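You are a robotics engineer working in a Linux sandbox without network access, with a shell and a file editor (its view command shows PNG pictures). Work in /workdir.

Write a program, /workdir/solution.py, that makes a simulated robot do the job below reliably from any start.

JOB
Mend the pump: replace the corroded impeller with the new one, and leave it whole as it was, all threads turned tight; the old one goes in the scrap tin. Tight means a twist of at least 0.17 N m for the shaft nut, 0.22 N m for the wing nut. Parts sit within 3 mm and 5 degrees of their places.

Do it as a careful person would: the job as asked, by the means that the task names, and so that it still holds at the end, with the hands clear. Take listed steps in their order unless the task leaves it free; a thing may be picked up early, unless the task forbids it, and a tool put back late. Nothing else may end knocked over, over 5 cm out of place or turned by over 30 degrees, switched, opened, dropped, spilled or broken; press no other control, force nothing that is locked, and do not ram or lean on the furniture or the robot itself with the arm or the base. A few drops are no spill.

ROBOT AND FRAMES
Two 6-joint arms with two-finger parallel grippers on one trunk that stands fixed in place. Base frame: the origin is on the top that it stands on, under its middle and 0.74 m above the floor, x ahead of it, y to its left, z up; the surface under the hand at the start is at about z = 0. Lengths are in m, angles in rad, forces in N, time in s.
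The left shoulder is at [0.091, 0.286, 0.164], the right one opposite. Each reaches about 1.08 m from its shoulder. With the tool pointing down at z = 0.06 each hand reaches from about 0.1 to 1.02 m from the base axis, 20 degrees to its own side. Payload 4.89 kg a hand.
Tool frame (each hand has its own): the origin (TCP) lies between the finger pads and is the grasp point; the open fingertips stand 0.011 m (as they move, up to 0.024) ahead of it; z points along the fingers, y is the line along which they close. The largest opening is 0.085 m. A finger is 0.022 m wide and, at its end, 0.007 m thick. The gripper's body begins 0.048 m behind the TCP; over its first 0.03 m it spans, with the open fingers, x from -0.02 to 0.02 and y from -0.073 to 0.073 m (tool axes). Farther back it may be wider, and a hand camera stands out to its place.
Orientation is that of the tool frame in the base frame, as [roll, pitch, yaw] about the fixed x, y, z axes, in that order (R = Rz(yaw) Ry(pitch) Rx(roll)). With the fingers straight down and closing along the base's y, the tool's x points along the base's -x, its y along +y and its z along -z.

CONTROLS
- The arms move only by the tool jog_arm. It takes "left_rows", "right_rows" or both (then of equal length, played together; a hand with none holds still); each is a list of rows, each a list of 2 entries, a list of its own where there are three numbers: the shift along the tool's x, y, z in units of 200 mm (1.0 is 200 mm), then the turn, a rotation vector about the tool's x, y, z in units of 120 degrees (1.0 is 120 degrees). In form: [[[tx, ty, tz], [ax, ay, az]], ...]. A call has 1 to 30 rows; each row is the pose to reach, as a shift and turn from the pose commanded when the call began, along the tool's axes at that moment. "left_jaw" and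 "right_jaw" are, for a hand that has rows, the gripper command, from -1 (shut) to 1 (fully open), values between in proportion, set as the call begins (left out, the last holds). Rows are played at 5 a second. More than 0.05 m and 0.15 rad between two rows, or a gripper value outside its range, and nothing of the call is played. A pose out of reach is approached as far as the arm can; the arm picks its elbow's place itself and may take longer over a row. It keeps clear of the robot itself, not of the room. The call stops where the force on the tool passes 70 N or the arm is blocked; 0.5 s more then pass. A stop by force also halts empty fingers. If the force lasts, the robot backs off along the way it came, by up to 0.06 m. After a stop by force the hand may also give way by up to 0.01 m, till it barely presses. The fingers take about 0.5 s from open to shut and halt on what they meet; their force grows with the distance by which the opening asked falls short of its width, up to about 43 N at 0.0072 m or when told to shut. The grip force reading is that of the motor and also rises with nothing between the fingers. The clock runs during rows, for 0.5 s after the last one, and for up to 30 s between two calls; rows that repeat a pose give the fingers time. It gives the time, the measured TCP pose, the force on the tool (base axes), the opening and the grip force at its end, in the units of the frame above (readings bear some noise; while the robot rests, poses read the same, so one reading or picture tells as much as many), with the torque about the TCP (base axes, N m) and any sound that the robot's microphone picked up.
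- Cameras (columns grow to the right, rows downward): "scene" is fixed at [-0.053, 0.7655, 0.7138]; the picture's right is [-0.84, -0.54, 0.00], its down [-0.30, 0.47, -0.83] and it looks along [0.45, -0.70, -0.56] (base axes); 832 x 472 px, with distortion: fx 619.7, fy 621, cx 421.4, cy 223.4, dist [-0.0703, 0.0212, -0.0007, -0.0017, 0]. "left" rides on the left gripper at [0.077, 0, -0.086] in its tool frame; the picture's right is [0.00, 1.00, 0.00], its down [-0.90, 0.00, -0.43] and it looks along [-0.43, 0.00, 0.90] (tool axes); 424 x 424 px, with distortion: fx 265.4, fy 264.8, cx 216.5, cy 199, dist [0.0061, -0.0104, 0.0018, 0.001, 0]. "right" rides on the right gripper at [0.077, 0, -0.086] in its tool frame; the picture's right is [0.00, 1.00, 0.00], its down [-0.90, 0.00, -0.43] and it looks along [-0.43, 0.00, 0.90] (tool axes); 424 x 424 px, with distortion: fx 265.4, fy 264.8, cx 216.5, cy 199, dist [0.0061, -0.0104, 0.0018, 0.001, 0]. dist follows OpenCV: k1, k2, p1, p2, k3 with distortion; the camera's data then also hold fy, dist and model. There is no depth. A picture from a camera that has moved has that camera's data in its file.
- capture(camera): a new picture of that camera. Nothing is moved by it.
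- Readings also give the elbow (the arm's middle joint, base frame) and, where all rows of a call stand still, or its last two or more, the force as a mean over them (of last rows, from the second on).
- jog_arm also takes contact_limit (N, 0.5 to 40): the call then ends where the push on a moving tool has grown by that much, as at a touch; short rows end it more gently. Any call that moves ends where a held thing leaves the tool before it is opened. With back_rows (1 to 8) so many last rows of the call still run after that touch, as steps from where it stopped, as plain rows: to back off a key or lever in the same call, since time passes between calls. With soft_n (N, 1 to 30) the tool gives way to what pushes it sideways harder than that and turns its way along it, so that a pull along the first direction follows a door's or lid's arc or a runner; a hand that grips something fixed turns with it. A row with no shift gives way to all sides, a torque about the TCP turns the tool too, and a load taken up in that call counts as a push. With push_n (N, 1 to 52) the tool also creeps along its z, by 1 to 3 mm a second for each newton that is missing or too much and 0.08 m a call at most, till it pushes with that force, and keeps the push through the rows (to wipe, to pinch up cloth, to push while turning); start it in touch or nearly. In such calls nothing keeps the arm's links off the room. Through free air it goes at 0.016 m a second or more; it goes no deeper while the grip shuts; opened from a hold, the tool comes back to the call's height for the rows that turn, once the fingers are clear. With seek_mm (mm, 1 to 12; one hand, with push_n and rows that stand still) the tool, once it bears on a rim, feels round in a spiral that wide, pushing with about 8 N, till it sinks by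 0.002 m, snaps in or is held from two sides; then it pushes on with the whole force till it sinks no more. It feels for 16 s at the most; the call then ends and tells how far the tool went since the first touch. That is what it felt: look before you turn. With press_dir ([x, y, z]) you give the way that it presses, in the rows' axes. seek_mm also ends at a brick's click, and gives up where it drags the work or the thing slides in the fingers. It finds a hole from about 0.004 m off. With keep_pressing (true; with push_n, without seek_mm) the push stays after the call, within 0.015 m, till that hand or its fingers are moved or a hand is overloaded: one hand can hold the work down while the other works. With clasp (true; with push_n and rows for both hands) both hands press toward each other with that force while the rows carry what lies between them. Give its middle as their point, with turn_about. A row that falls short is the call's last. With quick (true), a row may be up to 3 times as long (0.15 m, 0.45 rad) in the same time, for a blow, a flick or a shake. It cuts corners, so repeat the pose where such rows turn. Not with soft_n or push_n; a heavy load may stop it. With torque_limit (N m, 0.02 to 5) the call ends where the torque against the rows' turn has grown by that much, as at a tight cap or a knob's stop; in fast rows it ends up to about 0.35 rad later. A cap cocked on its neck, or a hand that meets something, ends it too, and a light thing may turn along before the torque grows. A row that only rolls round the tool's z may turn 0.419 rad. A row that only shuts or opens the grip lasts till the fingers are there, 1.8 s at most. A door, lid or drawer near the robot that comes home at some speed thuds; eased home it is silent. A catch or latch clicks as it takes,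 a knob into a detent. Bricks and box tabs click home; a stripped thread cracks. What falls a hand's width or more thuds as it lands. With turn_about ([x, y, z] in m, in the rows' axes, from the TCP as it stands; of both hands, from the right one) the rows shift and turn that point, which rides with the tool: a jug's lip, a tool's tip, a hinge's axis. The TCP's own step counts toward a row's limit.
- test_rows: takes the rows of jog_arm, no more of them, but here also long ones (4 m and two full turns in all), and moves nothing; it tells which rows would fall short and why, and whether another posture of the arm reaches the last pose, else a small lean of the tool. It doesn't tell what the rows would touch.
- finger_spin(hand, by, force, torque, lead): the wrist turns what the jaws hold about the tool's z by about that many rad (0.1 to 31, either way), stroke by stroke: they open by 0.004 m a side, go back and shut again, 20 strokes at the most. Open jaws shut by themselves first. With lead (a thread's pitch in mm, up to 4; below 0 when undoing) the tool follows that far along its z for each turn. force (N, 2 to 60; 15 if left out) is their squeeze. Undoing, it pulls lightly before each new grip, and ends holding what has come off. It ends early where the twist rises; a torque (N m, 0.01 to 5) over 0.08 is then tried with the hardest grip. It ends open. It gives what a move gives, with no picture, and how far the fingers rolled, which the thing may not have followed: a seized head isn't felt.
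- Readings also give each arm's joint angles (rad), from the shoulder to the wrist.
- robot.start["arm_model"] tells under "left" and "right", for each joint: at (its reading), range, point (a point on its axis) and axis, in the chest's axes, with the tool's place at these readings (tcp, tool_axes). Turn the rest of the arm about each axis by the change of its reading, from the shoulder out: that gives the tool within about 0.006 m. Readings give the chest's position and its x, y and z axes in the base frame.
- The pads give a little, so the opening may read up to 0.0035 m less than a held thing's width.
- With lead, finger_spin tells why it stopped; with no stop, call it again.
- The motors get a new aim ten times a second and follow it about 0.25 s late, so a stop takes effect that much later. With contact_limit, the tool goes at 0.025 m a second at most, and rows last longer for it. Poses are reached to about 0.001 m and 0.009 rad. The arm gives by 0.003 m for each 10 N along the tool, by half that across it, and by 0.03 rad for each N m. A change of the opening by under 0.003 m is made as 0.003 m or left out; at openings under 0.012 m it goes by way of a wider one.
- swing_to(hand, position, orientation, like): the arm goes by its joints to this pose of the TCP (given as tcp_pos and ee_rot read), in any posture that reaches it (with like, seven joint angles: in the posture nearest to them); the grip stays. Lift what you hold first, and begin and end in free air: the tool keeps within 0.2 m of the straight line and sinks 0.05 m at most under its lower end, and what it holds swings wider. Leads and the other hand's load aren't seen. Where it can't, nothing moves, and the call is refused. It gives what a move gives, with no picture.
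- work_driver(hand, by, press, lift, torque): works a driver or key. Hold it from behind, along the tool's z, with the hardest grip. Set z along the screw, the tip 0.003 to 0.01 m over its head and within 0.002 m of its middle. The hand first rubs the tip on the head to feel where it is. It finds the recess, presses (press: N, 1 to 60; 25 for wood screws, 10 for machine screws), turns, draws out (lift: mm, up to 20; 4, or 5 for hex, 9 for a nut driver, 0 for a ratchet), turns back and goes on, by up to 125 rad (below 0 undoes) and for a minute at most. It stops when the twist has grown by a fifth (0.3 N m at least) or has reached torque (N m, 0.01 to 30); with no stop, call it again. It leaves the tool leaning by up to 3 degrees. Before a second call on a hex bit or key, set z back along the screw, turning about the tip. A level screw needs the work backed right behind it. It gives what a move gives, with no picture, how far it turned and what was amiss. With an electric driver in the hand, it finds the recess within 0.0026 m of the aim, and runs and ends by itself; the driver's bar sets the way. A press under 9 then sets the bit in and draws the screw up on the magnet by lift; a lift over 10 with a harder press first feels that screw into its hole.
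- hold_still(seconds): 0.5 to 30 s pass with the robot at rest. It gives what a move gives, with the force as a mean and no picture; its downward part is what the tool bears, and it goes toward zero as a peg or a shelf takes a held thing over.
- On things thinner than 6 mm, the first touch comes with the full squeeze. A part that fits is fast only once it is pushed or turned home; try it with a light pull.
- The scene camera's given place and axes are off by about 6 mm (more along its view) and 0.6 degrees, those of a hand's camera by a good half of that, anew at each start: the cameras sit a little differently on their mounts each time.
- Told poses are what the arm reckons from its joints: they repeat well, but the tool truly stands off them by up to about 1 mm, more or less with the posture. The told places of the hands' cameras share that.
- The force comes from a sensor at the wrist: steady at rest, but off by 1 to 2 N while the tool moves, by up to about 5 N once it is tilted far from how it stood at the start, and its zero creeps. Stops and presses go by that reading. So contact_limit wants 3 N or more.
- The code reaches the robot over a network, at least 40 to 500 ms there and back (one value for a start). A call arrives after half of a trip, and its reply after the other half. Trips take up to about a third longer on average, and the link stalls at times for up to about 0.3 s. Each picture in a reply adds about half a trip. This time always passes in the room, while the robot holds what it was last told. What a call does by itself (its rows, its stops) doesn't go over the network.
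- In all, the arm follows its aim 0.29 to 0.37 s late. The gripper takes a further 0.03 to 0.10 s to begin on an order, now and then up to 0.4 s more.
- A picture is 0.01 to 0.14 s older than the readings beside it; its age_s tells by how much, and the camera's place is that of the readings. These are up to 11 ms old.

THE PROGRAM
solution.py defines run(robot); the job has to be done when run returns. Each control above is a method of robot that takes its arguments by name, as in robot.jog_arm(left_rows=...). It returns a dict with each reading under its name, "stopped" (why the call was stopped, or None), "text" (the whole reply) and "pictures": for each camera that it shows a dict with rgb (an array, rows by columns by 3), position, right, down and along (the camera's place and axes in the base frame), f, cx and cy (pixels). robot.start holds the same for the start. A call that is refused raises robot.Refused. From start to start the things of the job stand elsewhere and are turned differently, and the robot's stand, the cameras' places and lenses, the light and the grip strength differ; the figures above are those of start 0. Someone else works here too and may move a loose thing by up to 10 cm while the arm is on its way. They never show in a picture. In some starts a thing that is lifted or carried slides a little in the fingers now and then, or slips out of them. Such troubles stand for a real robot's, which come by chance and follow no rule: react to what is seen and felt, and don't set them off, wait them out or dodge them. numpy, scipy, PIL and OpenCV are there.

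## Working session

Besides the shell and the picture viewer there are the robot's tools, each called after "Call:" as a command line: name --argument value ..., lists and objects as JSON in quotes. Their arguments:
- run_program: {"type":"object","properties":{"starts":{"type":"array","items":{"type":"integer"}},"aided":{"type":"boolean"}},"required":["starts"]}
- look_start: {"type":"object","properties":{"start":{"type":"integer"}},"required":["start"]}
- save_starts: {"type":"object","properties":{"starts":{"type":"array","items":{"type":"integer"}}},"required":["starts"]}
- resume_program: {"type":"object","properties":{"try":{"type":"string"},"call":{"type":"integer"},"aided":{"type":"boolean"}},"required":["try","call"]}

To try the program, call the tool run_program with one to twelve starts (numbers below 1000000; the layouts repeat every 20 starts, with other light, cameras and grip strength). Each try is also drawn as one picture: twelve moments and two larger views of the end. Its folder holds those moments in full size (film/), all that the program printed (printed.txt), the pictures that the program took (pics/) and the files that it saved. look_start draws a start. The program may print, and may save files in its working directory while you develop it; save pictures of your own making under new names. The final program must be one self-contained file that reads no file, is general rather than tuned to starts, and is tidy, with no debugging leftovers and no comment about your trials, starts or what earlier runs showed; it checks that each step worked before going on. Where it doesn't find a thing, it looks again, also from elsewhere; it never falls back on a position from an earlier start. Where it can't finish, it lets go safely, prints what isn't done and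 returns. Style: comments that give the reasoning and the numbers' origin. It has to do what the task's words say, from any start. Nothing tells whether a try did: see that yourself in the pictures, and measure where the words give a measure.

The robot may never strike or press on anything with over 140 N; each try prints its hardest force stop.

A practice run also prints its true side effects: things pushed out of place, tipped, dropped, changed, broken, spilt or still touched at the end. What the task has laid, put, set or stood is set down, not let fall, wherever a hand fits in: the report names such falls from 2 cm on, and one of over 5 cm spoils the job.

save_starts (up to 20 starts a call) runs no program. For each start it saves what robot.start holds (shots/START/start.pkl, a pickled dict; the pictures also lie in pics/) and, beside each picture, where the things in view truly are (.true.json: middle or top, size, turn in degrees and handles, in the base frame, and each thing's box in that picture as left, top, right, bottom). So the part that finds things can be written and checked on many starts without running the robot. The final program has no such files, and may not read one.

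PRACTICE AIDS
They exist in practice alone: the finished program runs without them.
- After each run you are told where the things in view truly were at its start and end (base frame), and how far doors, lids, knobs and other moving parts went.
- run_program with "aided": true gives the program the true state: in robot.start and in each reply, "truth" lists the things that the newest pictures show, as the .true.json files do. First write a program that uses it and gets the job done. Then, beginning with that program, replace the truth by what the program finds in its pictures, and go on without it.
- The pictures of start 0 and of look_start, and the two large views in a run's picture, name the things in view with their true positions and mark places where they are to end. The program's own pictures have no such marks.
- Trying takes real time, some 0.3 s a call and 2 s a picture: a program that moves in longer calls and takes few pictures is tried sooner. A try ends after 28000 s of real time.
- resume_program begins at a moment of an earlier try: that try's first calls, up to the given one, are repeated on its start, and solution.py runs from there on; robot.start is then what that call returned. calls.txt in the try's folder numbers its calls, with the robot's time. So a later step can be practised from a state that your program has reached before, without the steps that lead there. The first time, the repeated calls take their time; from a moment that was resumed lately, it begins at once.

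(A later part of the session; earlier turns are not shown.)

View /workdir/tmp/m1.png

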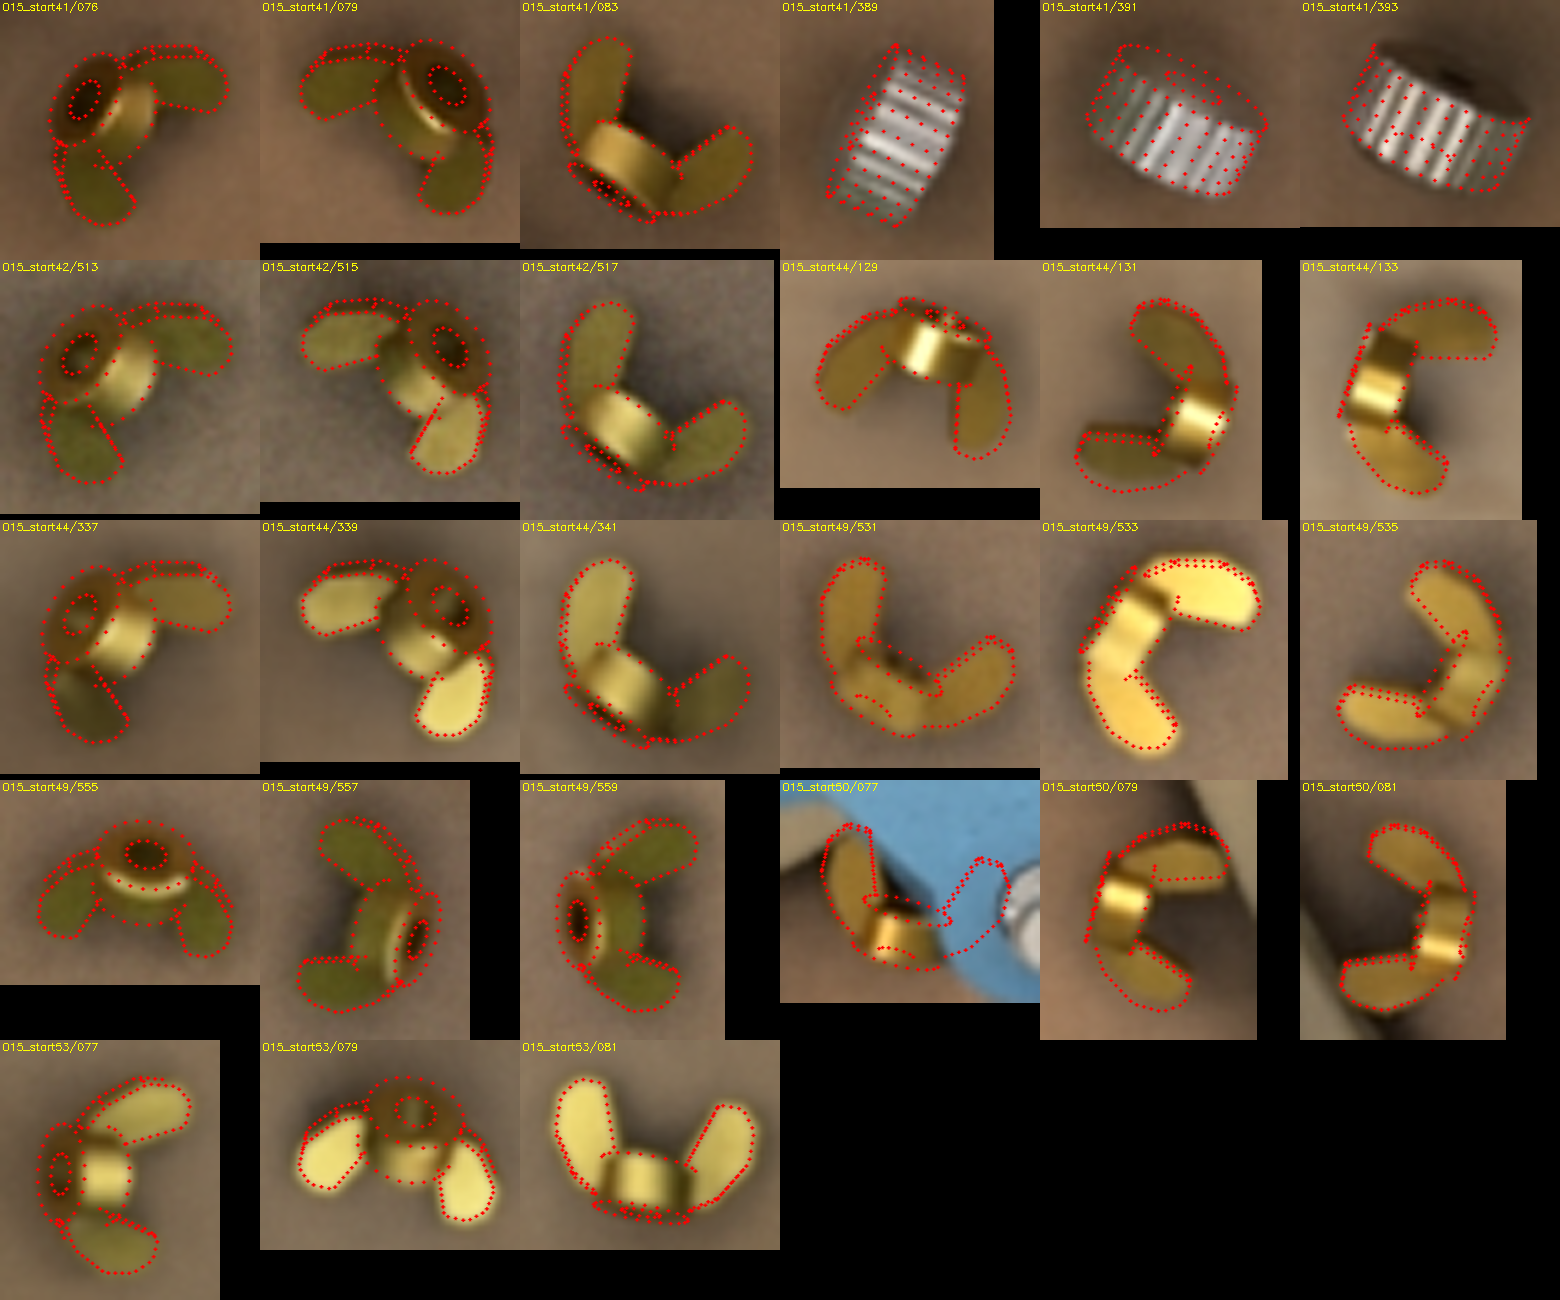

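```bash
cd /workdir; wc -l src/*.py; cat src/a_head.py src/c_parts.py
```

```text
   85 src/a_head.py
  182 src/b_vision.py
  179 src/c_parts.py
   63 src/d_bench.py
  116 src/e_arm.py
  706 src/f_job.py
  111 src/z_debug.py
 1442 total
"""Mends the pump with the left arm: wing nuts, cover, diffuser plate and shaft nut come off,
the corroded impeller goes in the scrap tin, the new one goes in, and all is put back tight.

Things are found by matching their edges in the hand camera's pictures; every seat, thread
and twist is checked by feel. Lengths are in m, angles in rad, forces in N.
"""
from dataclasses import dataclass
from typing import NamedTuple

import cv2
import numpy as np
from scipy.ndimage import distance_transform_edt, map_coordinates
from scipy.spatial.transform import Rotation

PI = np.pi
UP = np.array([0.0, 0.0, 1.0])
FULLY_OPEN = 0.085
WRIST = 0.242  # from the TCP back to the wrist's middle


class GiveUp(Exception):
    """The job cannot be carried on."""


class Setback(Exception):
    """A step went wrong, and is worth another go."""


# ---------------------------------------------------------------------------------- geometry

def rot(vector):
    return Rotation.from_rotvec(vector).as_matrix()


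def rot_z(angle):
    return rot(angle * UP)


def hand_axes(yaw, lean=0.0):
    """The tool's axes with the fingers down. The camera is on the side opposite heading(yaw);
    a lean swings the fingertips towards that heading."""
    return rot_z(yaw) @ rot([0.0, -lean, 0.0]) @ np.diag([-1.0, 1.0, -1.0])


def wrist_of(place, yaw, lean):
    return place - WRIST * hand_axes(yaw, lean)[:, 2]


def heading(angle):
    return np.array([np.cos(angle), np.sin(angle), 0.0])


def yaw_of(axes):
    return np.arctan2(-axes[0, 1], axes[1, 1])


def wrap(angle, period=2 * PI):
    return (angle + period / 2) % period - period / 2


def at_height(point, z):
    return np.array([point[0], point[1], z])


def apart(a, b):
    """Level distance."""
    return np.linalg.norm(np.asarray(a)[..., :2] - np.asarray(b)[..., :2], axis=-1)


def inside(places, posts):
    """Whether a foot at these places would be well inside any of the posts (x, y, top, radius)."""
    return np.any([(apart(places, post) < post[3]) & (places[..., 2] < post[2] - 0.006)
                   for post in posts], 0)


def unit(vectors):
    return vectors / np.linalg.norm(vectors, axis=-1, keepdims=True)


def fingertip(opening):
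    """How far the fingertips stand ahead of the TCP: they swing on links of 57.5 mm,
    from 11 mm when open to 24 mm when shut."""
    return np.sqrt(0.0575 ** 2 - (opening / 2 - 0.0055) ** 2) - 0.033


# ------------------------------------------------------------------------------------- parts

def ring(radius, z, count, faces=(90, 0), outline=False):
    """Samples of a round edge; a row is point, tangent, the normals of the two faces that meet
    there (given as elevations in degrees) and whether it only shows as an outline."""
    out = np.array([heading(a) for a in np.arange(count) * 2 * PI / count])
    normals = [out * np.cos(e) + UP * np.sin(e) for e in np.radians(faces)]
    return np.hstack([out * radius + z * UP, np.cross(UP, out), *normals,
                      np.full((count, 1), outline)])


def line(start, end, count, faces=(UP, UP)):
    """Samples of a straight edge, in rows as those of ring."""
    start, end = np.array(start), np.array(end)
    points = start + (end - start) * (np.arange(count)[:, None] + 0.5) / count
    return np.hstack([points, np.tile([*unit(end - start), *faces[0], *faces[1], 0], (count, 1))])


def shifted(edges, offset):
    return edges + np.r_[offset, np.zeros(10)]


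def turned(edges, axes):
    return np.c_[(edges[:, :12].reshape(-1, 3) @ axes.T).reshape(-1, 12), edges[:, 12]]


def spun(edges, angles):
    """Copies of the edges, turned about z."""
    return np.vstack([turned(edges, rot_z(angle)) for angle in angles])


def blade(profile, half):
    """The edges of a plate that is 2 * half thick along y and has this (x, z) profile."""
    edges = []
    for (x0, z0), (x1, z1) in zip(profile, profile[1:]):
        face = unit(np.array([z0 - z1, 0, x1 - x0]))
        count = round(np.hypot(x1 - x0, z1 - z0) / 0.0015)
        edges += [line((x0, y, z0), (x1, y, z1), count, (face, (0, np.sign(y), 0)))
                  for y in (-half, half)]
        edges.append(line((x1, -half / 2, z1), (x1, half / 2, z1), 2, (face, face)))
    return np.vstack(edges)


THIRDS = (0.0, 2 * PI / 3, -2 * PI / 3)
QUARTERS = (0.0, PI / 2, PI, -PI / 2)
STUD_CIRCLE = 0.074
NO_EDGES = np.zeros((0, 13))
SLACK = 0.014  # fingers that are this much wider than a part clear it, but not yet its neighbours


@dataclass(eq=False)
class Kind:
    """A kind of thing, as measured in close pictures and by touch; heights are over its foot."""
    outline: np.ndarray  # level edges, by which it is searched for
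    marks: np.ndarray    # further edges, which tell how it is turned
    period: float        # the turn after which it looks the same; 0 if it is round
    body: list           # upright cylinders (x, y, top, radius) that enclose it
    telling: float = 0.55  # the agreement that tells it from all else at close range
    grip: float = 0.0    # height of the TCP that holds it
    width: float = 0.0   # what the fingers close on
    seat: float = 0.0    # height of its foot in the pump
    entry: float = 0.0   # how far over the seat its foot meets the studs or the shaft
    fits: float = PI     # the turn after which it sits in the pump as it did
    play: float = 0.0    # how far it can turn on its studs or shaft

    def __post_init__(self):
        self.edges = np.vstack([self.outline, self.marks])
        self.height = max(top for _, _, top, _ in self.body)
        self.radius = max(np.hypot(x, y) + radius for x, y, _, radius in self.body)
        self.opening = self.width + SLACK


@dataclass(eq=False)
class Thread:
    """How a nut is run along its thread."""
    pitch: float
    stroke: float   # the turn of one stroke
    opening: float  # the opening with which the fingers turn back round the nut
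    grip: float     # height of the TCP that runs it down
    start: float    # how far over the seat its foot rests before the thread takes
    tight: float    # the twist that the job asks for, N m
    enough: float   # the twist that is accepted: readings are off by 0.05, and a nut rubs
    aim: float      # the twist at which turning ends

    @property
    def lead(self):
        """How far one stroke takes the nut."""
        return self.pitch * self.stroke / (2 * PI)


WING_NUT = Kind(  # shiny and small, so that only half of its edges ever show
    np.vstack([ring(0.0088, 0.009, 24), ring(0.0042, 0.009, 14, (90, 180))]),
    spun(blade([(0.0067, 0.010), (0.0108, 0.022), (0.0153, 0.022), (0.018, 0.0183),
                (0.018, 0.0123)], 0.002), (0, PI)),
    period=PI, body=[(0, 0, 0.022, 0.009), (0.013, 0, 0.022, 0.005), (-0.013, 0, 0.022, 0.005)],
    telling=0.28, grip=0.0255, width=0.018, seat=0.163, entry=0.012)
COVER = Kind(
    np.vstack([ring(0.0118, 0.052, 36, (90, 180)), ring(0.017, 0.052, 30),
               ring(0.056, 0.007, 60, (70, 0), True)]),
    spun(shifted(np.vstack([ring(0.00435, 0.0078, 16, (90, 180)),
                            ring(0.0105, 0.0078, 24)[np.r_[0:7, 18:24]]]),
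                 (STUD_CIRCLE, 0, 0)), THIRDS),
    period=2 * PI / 3,
    body=[(0, 0, 0.052, 0.03), (0, 0, 0.02, 0.056),
          *[(*0.069 * heading(third)[:2], 0.008, 0.016) for third in THIRDS]],
    grip=0.058, width=0.034, seat=0.155, entry=0.020, fits=2 * PI, play=0.008)
DIFFUSER = Kind(
    np.vstack([ring(0.047, 0.0057, 60, (80, 0), True), ring(0.047, 0.0, 60, (-90, 0), True),
               ring(0.0211, 0.0267, 30), ring(0.01585, 0.0267, 30, (90, 180))]),
    NO_EDGES,
    period=0.0, body=[(0, 0, 0.027, 0.021), (0, 0, 0.008, 0.047)],
    telling=0.65, grip=0.033, width=0.042, seat=0.1485, entry=0.025, fits=2 * PI)
SHAFT_NUT = Kind(  # its sides mirror the bench; only the dome's shoulder shows
    np.vstack([ring(0.01225, 0.0108, 36, (30, 0)), ring(0.0115, 0.0124, 36, (30, 50), True)]),
    NO_EDGES,
    period=0.0, body=[(0, 0, 0.016, 0.0125)],
    telling=0.65, grip=0.0265, width=0.0245, seat=0.157, entry=0.010)
IMPELLER = Kind(
    np.vstack([ring(0.0379, 0.003, 60, (80, 0)), ring(0.0129, 0.0255, 30)]),
    spun(line((0.0048, -0.0034, 0.0255), (0.0048, 0.0034, 0.0255), 6), QUARTERS),
    period=PI / 2, body=[(0, 0, 0.026, 0.013), (0, 0, 0.014, 0.038)],
    telling=0.6, grip=0.039, width=0.026, seat=0.131, entry=0.036, fits=PI / 2, play=0.06)
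TIN = Kind(
    spun(np.vstack([line((x, -0.05, 0.031), (x, 0.05, 0.031), 12) for x in (0.0615, 0.0653)]),
         QUARTERS),
    NO_EDGES,
    period=PI / 2,
    body=[(0, 0, 0.031, 0.066),
          *[(*0.057 * heading(PI / 4 + quarter)[:2], 0.031, 0.03) for quarter in QUARTERS]],
    telling=0.35)
TIN_FLOOR = 0.004

# A wing nut is carried by its hub, which keeps it upright, but run down by its wings' faces.
THREADS = {WING_NUT: Thread(pitch=0.00125, stroke=PI, opening=0.046, grip=0.0375, start=0.0078,
                            tight=0.22, enough=0.5, aim=0.65),
           SHAFT_NUT: Thread(pitch=0.001, stroke=4.5, opening=0.038, grip=0.0265, start=0.0064,
                             tight=0.17, enough=0.24, aim=0.45)}

# The closed pump shows its cover and, round it, the nuts' hubs and the studs' ends.
STUDS = spun(shifted(np.vstack([ring(0.0088, 0.0168, 24), ring(0.00285, 0.0198, 12)]),
                     (STUD_CIRCLE, 0, 0)), THIRDS)


@dataclass(eq=False)
class Thing:
    """One thing of the job: where its foot is now, and where it sits in the pump."""
    name: str
    kind: Kind
    place: np.ndarray
    yaw: float = 0.0
    seat: np.ndarray = None
    seat_yaw: float = 0.0
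    berth: np.ndarray = None  # the place on the bench that is kept free for it
    tilt: tuple = (0.0, 0.0)  # about x and y, if it has come to rest aslant

    @property
    def axes(self):
        return rot([*self.tilt, 0.0]) @ rot_z(self.yaw)

    def over_seat(self, place):
        """Whether at this place it is on its studs or shaft, if not all the way."""
        return (self.seat is not None and apart(place, self.seat) < 0.004
                and place[2] > self.kind.seat - 0.004)

    @property
    def fitted(self):
        return self.over_seat(self.place)

    @property
    def posts(self):
        body = np.array(self.kind.body)
        return np.c_[self.place + body[:, :3] @ rot_z(self.yaw).T, body[:, 3]]

    def width(self, yaw):
        """What fingers at this yaw close on: a wing nut can also be taken by its wings' tips."""
        crosswise = self.kind is WING_NUT and abs(wrap(yaw - self.yaw, PI)) > 1.2
        return 2 * self.kind.radius if crosswise else self.kind.width
```

```bash
cd /workdir; cat src/b_vision.py
```

```text
# ------------------------------------------------------------------------------------ vision

GRAIN = 3.0  # grey levels a pixel: smaller colour steps are noise or the bench's mottle


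def edge_field(image):
    """Colour steps as complex numbers: the angle is twice the step's direction and the size
    nears 1 for any step well above the grain, so that light and exposure do not matter."""
    step = (cv2.Sobel(image, -1, 1, 0) + 1j * cv2.Sobel(image, -1, 0, 1)) / 8
    return (step ** 2).sum(-1) / ((np.abs(step) ** 2).sum(-1) + GRAIN ** 2)


class View:
    """A hand camera's picture, with the tool's pose at that moment."""

    def __init__(self, picture, arm, mount):
        self.rgb = np.asarray(picture["rgb"])
        self.image = cv2.GaussianBlur(self.rgb.astype(np.float32), (0, 0), 0.7)
        self.field = edge_field(self.image)
        self.tcp, self.tool, self.opening = arm.tcp, arm.axes, arm.opening
        self.told_place, self.told_axes = arm.tcp + arm.axes @ arm.eye, arm.axes @ arm.eye_axes
        self.told_focal = np.array([picture["f"], picture["fy"]], float)
        self.middle = np.array([picture["cx"], picture["cy"]], float)
        self.distortion = picture["dist"]
        self.correct(mount)

    def correct(self, mount):
        """Applies the error of the camera's mount: shift (3), turn (3) and zoom."""
        self.place = self.told_place + self.told_axes @ mount[:3]
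        self.axes = self.told_axes @ rot(mount[3:6])
        self.focal = self.told_focal * (1 + mount[6])

    def project(self, points):
        local = (points - self.place) @ self.axes
        flat = np.clip(local[..., :2] / np.maximum(local[..., 2:], 1e-3), -1.5, 1.5)
        x, y = flat[..., 0], flat[..., 1]
        k1, k2, p1, p2, k3 = self.distortion
        r2 = x * x + y * y
        gain = 1 + r2 * (k1 + r2 * (k2 + r2 * k3))
        bent = [x * gain + 2 * p1 * x * y + p2 * (r2 + 2 * x * x),
                y * gain + 2 * p2 * x * y + p1 * (r2 + 2 * y * y)]
        return np.stack(bent, -1) * self.focal + self.middle

    def sees(self, points, pixels):
        """Whether points are in the picture and not behind a finger or the gripper's body."""
        eye = (self.place - self.tcp) @ self.tool
        ray = (points - self.place) @ self.tool
        seen = ((pixels > 4) & (pixels < np.array(self.rgb.shape[1::-1]) - 5)).all(-1)
        for x in (0.0115, 0.0, -0.0115):  # the fingers' near edge, middle and far edge
            share = (x - eye[0]) / np.minimum(ray[..., 0], -1e-6)
            beside = np.abs(eye[1] + share * ray[..., 1]) - self.opening / 2
            behind = fingertip(self.opening) - eye[2] - share * ray[..., 2]
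            finger = (behind > -0.001) & (beside > -0.001) & (beside < 0.009 + behind)
            seen &= ~((share < 1) & (finger | (behind > 0.06)))
        return seen

    def visible(self, edges, axes, place):
        """The samples of a thing's edges that show: their indices, pixels and normals."""
        points = edges[:, :3] @ axes.T + place
        towards = (self.place - points) @ axes
        first, second = ((edges[:, k:k + 3] * towards).sum(1) > 0 for k in (6, 9))
        pixels = self.project(points)
        along = unit(self.project(points + 1e-4 * edges[:, 3:6] @ axes.T) - pixels + 1e-9)
        shows = np.where(edges[:, 12] > 0, first ^ second, first | second)
        shows &= self.sees(points, pixels)
        return np.flatnonzero(shows), pixels[shows], along[shows] @ [[0, 1], [-1, 0]]

    def nearest_steps(self, pixels, normals, reach):
        """Along each normal: the distance to the best colour step in reach, and its size."""
        offsets = np.arange(-reach - 1, reach + 1.01, 0.5)
        along = normals @ [[0, 1], [-1, 0]]
        spots = (pixels[:, None, None] + offsets[:, None, None] * normals[:, None, None]
                 + np.array([-1, 0, 1])[:, None] * along[:, None, None])
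        profile = np.stack([map_coordinates(self.image[..., k], [spots[..., 1], spots[..., 0]],
                                            order=1, mode="nearest").mean(2) for k in range(3)], -1)
        size = np.linalg.norm(profile[:, 2:] - profile[:, :-2], axis=-1)
        left, mid, right, offsets = size[:, :-2], size[:, 1:-1], size[:, 2:], offsets[2:-2]
        peaks = mid * ((mid >= left) & (mid >= right))
        pick = np.argmax(np.sqrt(peaks) * np.exp(-0.5 * (offsets / reach) ** 2), 1)
        left, mid, right, peak = (a[np.arange(len(pick)), pick] for a in (left, mid, right, peaks))
        between = np.clip((left - right) / np.minimum(left - 2 * mid + right, -1e-6), -1, 1)
        return offsets[pick] + 0.25 * between, peak


def agreement(views, edges, axes, place):
    """How well the pictures show these edges at this pose: about 0 by chance, 1 at best."""
    votes = []
    for view in views:
        _, pixels, normals = view.visible(edges, axes, place)
        field = map_coordinates(view.field, pixels.T[::-1], order=1)
        votes.extend((field * (normals @ [1, -1j]) ** 2).real)
    return np.sum(votes) / max(len(votes), 0.3 * len(edges))


def search(views, edges, centre, half, yaws=(0.0,), coarse=1.0, taken=()):
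    """The best place and yaw, within half of centre and outside the taken posts, of an upright
    thing with these level edges. The pictures are redrawn as seen from above at each edge's
    height."""
    cell = coarse * (views[0].place[2] - centre[2]) / views[0].focal[0]
    span, pad = int(half / cell) + 1, int(apart(edges, (0, 0)).max() / cell) + 2
    steps = np.arange(-span - pad, span + pad + 1) * cell
    grid = centre + np.stack([*np.meshgrid(steps, steps), np.zeros((len(steps),) * 2)], -1)
    fields, levels = {}, edges[:, 2] // 0.003
    for level in set(levels):
        z, total, count = edges[levels == level, 2].mean(), 0, 0
        for view in views:
            pixels = view.project(grid + z * UP)
            seen = view.sees(grid + z * UP, pixels)
            plan = cv2.remap(view.image, pixels.astype(np.float32), None, cv2.INTER_LINEAR)
            total, count = total + seen * edge_field(plan), count + seen
        fields[level] = (total / np.maximum(count, min(len(views), 2))).astype(np.complex64)
    places, size = grid[pad:-pad, pad:-pad], 2 * span + 1
    barred, top = inside(places, taken), (-np.inf, centre, 0.0)
    for yaw in yaws:
        score = -float(len(edges)) * barred
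        for edge, level in zip(spun(edges, [yaw]), levels):
            col, row = np.round(edge[:2] / cell).astype(int) + pad
            patch = fields[level][row:row + size, col:col + size]
            score = score - (patch * complex(edge[3], -edge[4]) ** 2).real
        row, col = np.unravel_index(score.argmax(), score.shape)
        if score[row, col] > top[0]:
            top = (score[row, col], places[row, col], yaw)
    return top[1:]


def fit(views, edges, pose, guess, spread, reaches=(3, 2, 1.5, 1.5)):
    """Refines the parameters of pose(x, view) -> (axes, place) till the edges lie on colour
    steps. spread is how far each may be from guess; reaches are search widths in pixels."""
    guess, spread = np.array(guess, float), np.array(spread, float)
    x = guess.copy()
    for reach in reaches:
        slopes, gaps, trust = [np.zeros((0, len(x)))], [], []
        for view in views:
            shown, pixels, normals = view.visible(edges, *pose(x, view))
            if len(shown) == 0:
                continue
            gap, size = view.nearest_steps(pixels, normals, reach)
            columns = []
            for nudge in np.diag(0.01 * spread):
                axes, place = pose(x + nudge, view)
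                moved = view.project(edges[shown, :3] @ axes.T + place)
                columns.append(((moved - pixels) * normals).sum(1) / 0.01)
            slopes.append(np.transpose(columns))
            gaps.extend(gap)
            trust.extend(size ** 2 / (size ** 2 + 4 * GRAIN ** 2))
        slopes, gaps, change = np.vstack(slopes), np.array(gaps), np.zeros(len(x))
        for _ in range(6):  # least squares for 0.5 px of noise, strays weighted down
            weight = np.array(trust) / (1 + ((gaps - slopes @ change) / (0.3 * reach)) ** 2) ** 2
            weighted = slopes.T * weight / 0.5 ** 2
            change = np.linalg.solve(weighted @ slopes + np.eye(len(x)),
                                     weighted @ gaps - (x - guess) / spread)
        x = x + change * spread
    return x


class Match(NamedTuple):
    score: float
    place: np.ndarray
    yaw: float
    tilt: np.ndarray


def best(matches):
    return max(matches, key=lambda found: found.score)


def match(views, kind, place, yaw, tilt=(0.0, 0.0), rise=0.0, slant=0.0):
    """Refines a thing's pose; its height and tilt too if they may be off by rise and slant. A free
    tilt always fits a little better, which is taken off the score."""
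    def pose(x, _=None):
        return rot([*x[4:], 0.0]) @ rot_z(x[3]), x[:3]

    spread = np.maximum([0.002, 0.002, rise, 0.04, slant, slant], 1e-7)
    x = fit(views, kind.outline, pose, [*place, yaw, *tilt], spread, (4, 3, 2) if rise else (3, 2))
    if len(kind.marks):
        x[3] = max(yaw + np.arange(-0.5, 0.5, 0.02) * kind.period,
                   key=lambda turn: agreement(views, kind.marks, *pose([*x[:3], turn, *x[4:]])))
    x = fit(views, kind.edges, pose, x, spread, (2, 1.5, 1.5))
    return Match(agreement(views, kind.edges, *pose(x)) - 0.3 * slant, x[:3],
                 x[3] if kind.period else yaw, x[4:])
```

```bash
cd /workdir; cat src/d_bench.py src/e_arm.py
```

```text
# ------------------------------------------------------------------------- room on the bench

def bench_pixels(view):
    """Where a picture shows bare bench: wide, smooth stretches of its brown. The leaflet's paper
    can turn brownish in warm light, but is paler and cut up by print."""
    soft = cv2.GaussianBlur(view.image, (0, 0), 1.0) + 10
    red, green, blue = np.moveaxis(soft, -1, 0)
    warmth = 1 - blue / red
    brown = (warmth > 0.1) & (red > green) & (green > blue) & (red > 65)
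    if brown.any():
        brown &= warmth > 0.6 * np.median(warmth[brown])
    slope = np.hypot(cv2.Sobel(soft, -1, 1, 0), cv2.Sobel(soft, -1, 0, 1)) / (8 * soft)
    plain = (brown & (slope.mean(-1) < 0.035)).astype(np.uint8)
    plain = cv2.morphologyEx(plain, cv2.MORPH_OPEN, np.ones((5, 5), np.uint8))
    _, labels, stats, _ = cv2.connectedComponentsWithStats(plain, connectivity=4)
    return (labels > 0) & (stats[labels, cv2.CC_STAT_AREA] > 3000)


class Bench:
    """How high things stand on the bench. Space through which a picture shows bare bench is
    empty; what is never seen through counts as solid."""

    CELL, LAYER, LAYERS = 0.01, 0.02, 15  # nothing on the bench is taller than these 0.3 m
    CORNER = np.array([-0.2, -0.55, 0.0])

    def __init__(self, views, pump, loose):
        """loose lists things that may be moved, and are therefore left out of the map."""
        cells = np.moveaxis(np.mgrid[:105, :130, :self.LAYERS], 0, -1)
        points = self.CORNER + cells * [self.CELL, self.CELL, self.LAYER]
        empty = np.zeros(cells.shape[:3], bool)
        for view in views:
            pixels = view.project(points)
            seen = view.sees(points, pixels)
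            col, row = np.round(pixels[seen]).astype(int).T
            empty[seen] |= bench_pixels(view)[row, col]
        standing = ~np.maximum.accumulate(empty, -1)
        # Only the pump is seen from enough sides to make out what overhangs, as its spout does.
        # Its body ends under 0.17 m; the parts on it are no fixtures.
        solid = np.where(apart(points, pump) < 0.125, ~empty & (points[..., 2] < 0.17), standing)
        solid = np.maximum.accumulate(solid[..., ::-1], -1)[..., ::-1]
        for thing in loose:
            solid[apart(points, thing.place) < thing.kind.radius + self.CELL] = False
        self.spots = points[:, :, 0].reshape(-1, 3)
        self.free = np.stack([distance_transform_edt(~solid[..., k]) * self.CELL
                              for k in range(self.LAYERS)], -1) - self.CELL / 2

    def gap(self, columns, posts):
        """The least level distance from upright cylinders (x, y, foot, radius; the last axis but
        one lists those of one body) to the map and to posts (x, y, top, radius)."""
        foot = columns[..., 2] - 0.012  # to pass over a thing, leave a finger's breadth
        layer = np.maximum(foot // self.LAYER, 0)
        cell = np.moveaxis((columns[..., :2] - self.CORNER[:2]) / self.CELL, -1, 0)
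        gap = map_coordinates(self.free, [*cell, layer], order=1, mode="nearest")
        gap[layer >= self.LAYERS] = 1.0
        for post in posts:
            gap = np.where(foot < post[2], np.minimum(gap, apart(columns, post) - post[3]), gap)
        return (gap - columns[..., 3]).min(-1)

    def clearance(self, z, posts):
        """The gap round each spot, at this height over it."""
        return self.gap(np.c_[self.spots + z * UP, np.zeros(len(self.spots))][:, None], posts)


# ------------------------------------------------------------------------------------ motion

class Arm:
    """Drives one arm to poses given in the base frame. A pose of the hand is a place, a yaw and
    a lean about the line along which the fingers close."""

    def __init__(self, robot, side):
        self.robot, self.side = robot, side
        self.hand = 1 if side == "left" else -1  # the arms are mirror images
        self.base = at_height(robot.start["arm_model"][side]["point"][0], 0.0)
        self.read(robot.start)
        self.take_measured_pose()
        # The camera is kept in the tool frame, so that eye and hand share one reckoning.
        camera = robot.start["pictures"][side]
        self.eye = (camera["position"] - self.tcp) @ self.axes
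        self.eye_axes = self.axes.T @ np.transpose([camera[k] for k in ("right", "down", "along")])

    def read(self, reply):
        self.tcp, angles, self.force, torque, self.joints = (
            np.array(reply[f"{self.side}_{name}"], float)
            for name in ("tcp_pos", "ee_rot", "ft_force", "wrist_torque", "joint angles"))
        self.axes = Rotation.from_euler("xyz", angles).as_matrix()
        self.twist, self.opening = torque[2], reply[f"{self.side}_gripper_width"]

    def take_measured_pose(self):
        """Rows count from the commanded pose (origin), which a stop sets to the measured one. The
        wrist's joint tells which full turn the yaw is in."""
        self.aim, self.origin, self.origin_axes, self.settled = self.tcp, self.tcp, self.axes, 0
        rough = self.hand * (self.joints[6] - self.joints[0])
        self.yaw = rough + wrap(yaw_of(self.axes) - rough)
        lean = np.arcsin(self.axes[:, 2] @ heading(self.yaw))
        self.lean = lean if abs(lean) > 0.03 else 0.0

    def settle(self):
        """After a stop under load, the origin is known to a millimetre or two only. Readings in
        free air show where it is; their running mean averages out the joints' sticking."""
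        self.settled += 1
        self.origin = self.origin + (self.tcp - self.origin) / self.settled
        turn = Rotation.from_matrix(self.axes @ self.origin_axes.T).as_rotvec()
        self.origin_axes = rot(turn / self.settled) @ self.origin_axes

    def polar(self, place):
        offset = place - self.base
        return np.arctan2(offset[..., 1], offset[..., 0]), apart(place, self.base)

    def plane(self, place):
        """The direction of the arm with its wrist over this place, which is also the yaw in the
        middle of the wrist's range. The wrist stands 0.133 m beside the plane of the arm."""
        bearing, radius = self.polar(place)
        return bearing + self.hand * np.arcsin(0.133 / np.maximum(radius, 0.134))

    def path(self, place, yaw, lean, step=0.04, turn=0.14):
        """Poses from the last one on. The wrist swings round the arm's base, so that it never
        passes close to it, nor is the arm turned further than at either end. The default step
        and turn stay just under what a row may do."""
        start, end = (np.array([*self.polar(wrist_of(*pose)), pose[0][2], *pose[1:]])
                      for pose in ((self.aim, self.yaw, self.lean), (place, yaw, lean)))
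        change = end - start
        length = np.linalg.norm(change[:3] * [max(start[1], end[1]), 1, 1])
        length += WRIST * np.hypot(change[3] * max(abs(lean), abs(self.lean)), change[4])
        count = int(max(length / step, np.hypot(*change[3:]) / turn)) + 1
        return [(self.base + radius * heading(bearing) + WRIST * np.sin(lean) * heading(yaw)
                 + z * UP, yaw, lean)
                for bearing, radius, z, yaw, lean in np.linspace(start, end, count + 1)[1:]]

    def rows(self, poses):
        rows, turn = [], np.zeros(3)
        for place, yaw, lean in poses:
            short = Rotation.from_matrix(self.origin_axes.T @ hand_axes(yaw, lean)).as_rotvec()
            long = short - 2 * PI * unit(short + 1e-12)  # the same turn, past half a circle
            turn = min(short, long, key=lambda vector: np.linalg.norm(vector - turn))
            shift = (place - self.origin) @ self.origin_axes
            rows.append([(shift / 0.2).tolist(), (turn / np.radians(120)).tolist()])
        return {f"{self.side}_rows": rows}

    def play(self, poses, opening=None, **options):
        """Goes through the poses, five a second; returns why it stopped short, or None."""
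        if opening is not None:
            options[f"{self.side}_jaw"] = min(2 * opening / FULLY_OPEN - 1, 1.0)
        for first in range(0, len(poses), 30):
            batch = poses[first:first + 30]
            reply = self.robot.jog_arm(**self.rows(batch), **options)
            self.read(reply)
            if reply["stopped"] or "out of reach" in reply["text"]:
                self.take_measured_pose()
                return reply["stopped"] or "a pose is out of reach"
            self.aim, self.yaw, self.lean = batch[-1]
            self.origin, self.origin_axes = self.aim, hand_axes(self.yaw, self.lean)
        return None

    def move(self, place=None, yaw=None, lean=None, step=0.04, turn=0.14, wait=0, **options):
        """Moves the hand, after wait rows for the fingers; what is left out stays as it is.
        Returns whether a contact or torque limit ended the move."""
        now = (self.aim, self.yaw, self.lean)
        goal = [old if new is None else new for old, new in zip(now, (place, yaw, lean))]
        poses = self.path(*goal, step, turn)
        stop = self.play([now] * wait + poses + poses[-1:], **options)
        if stop and "asked" not in stop:  # only the limits that were asked for are no mishap
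            raise Setback(stop)
        return bool(stop)

    def glide(self, *pose, **options):
        """A move that ends in free air."""
        if self.move(*pose, **options):
            raise Setback("the hand met something on its way")
        self.settle()

    def rise(self, height, **options):
        self.glide(self.aim + height * UP, **options)

    def grip(self, opening):
        self.move(wait=1, opening=opening)

    def stroke(self, place, yaw, opening, turn=0.43, **options):
        """Sets the fingers, then rolls the hand; by default as fast as the wrist may."""
        return self.move(place, yaw, turn=turn, wait=2, opening=opening, quick=True, **options)
```

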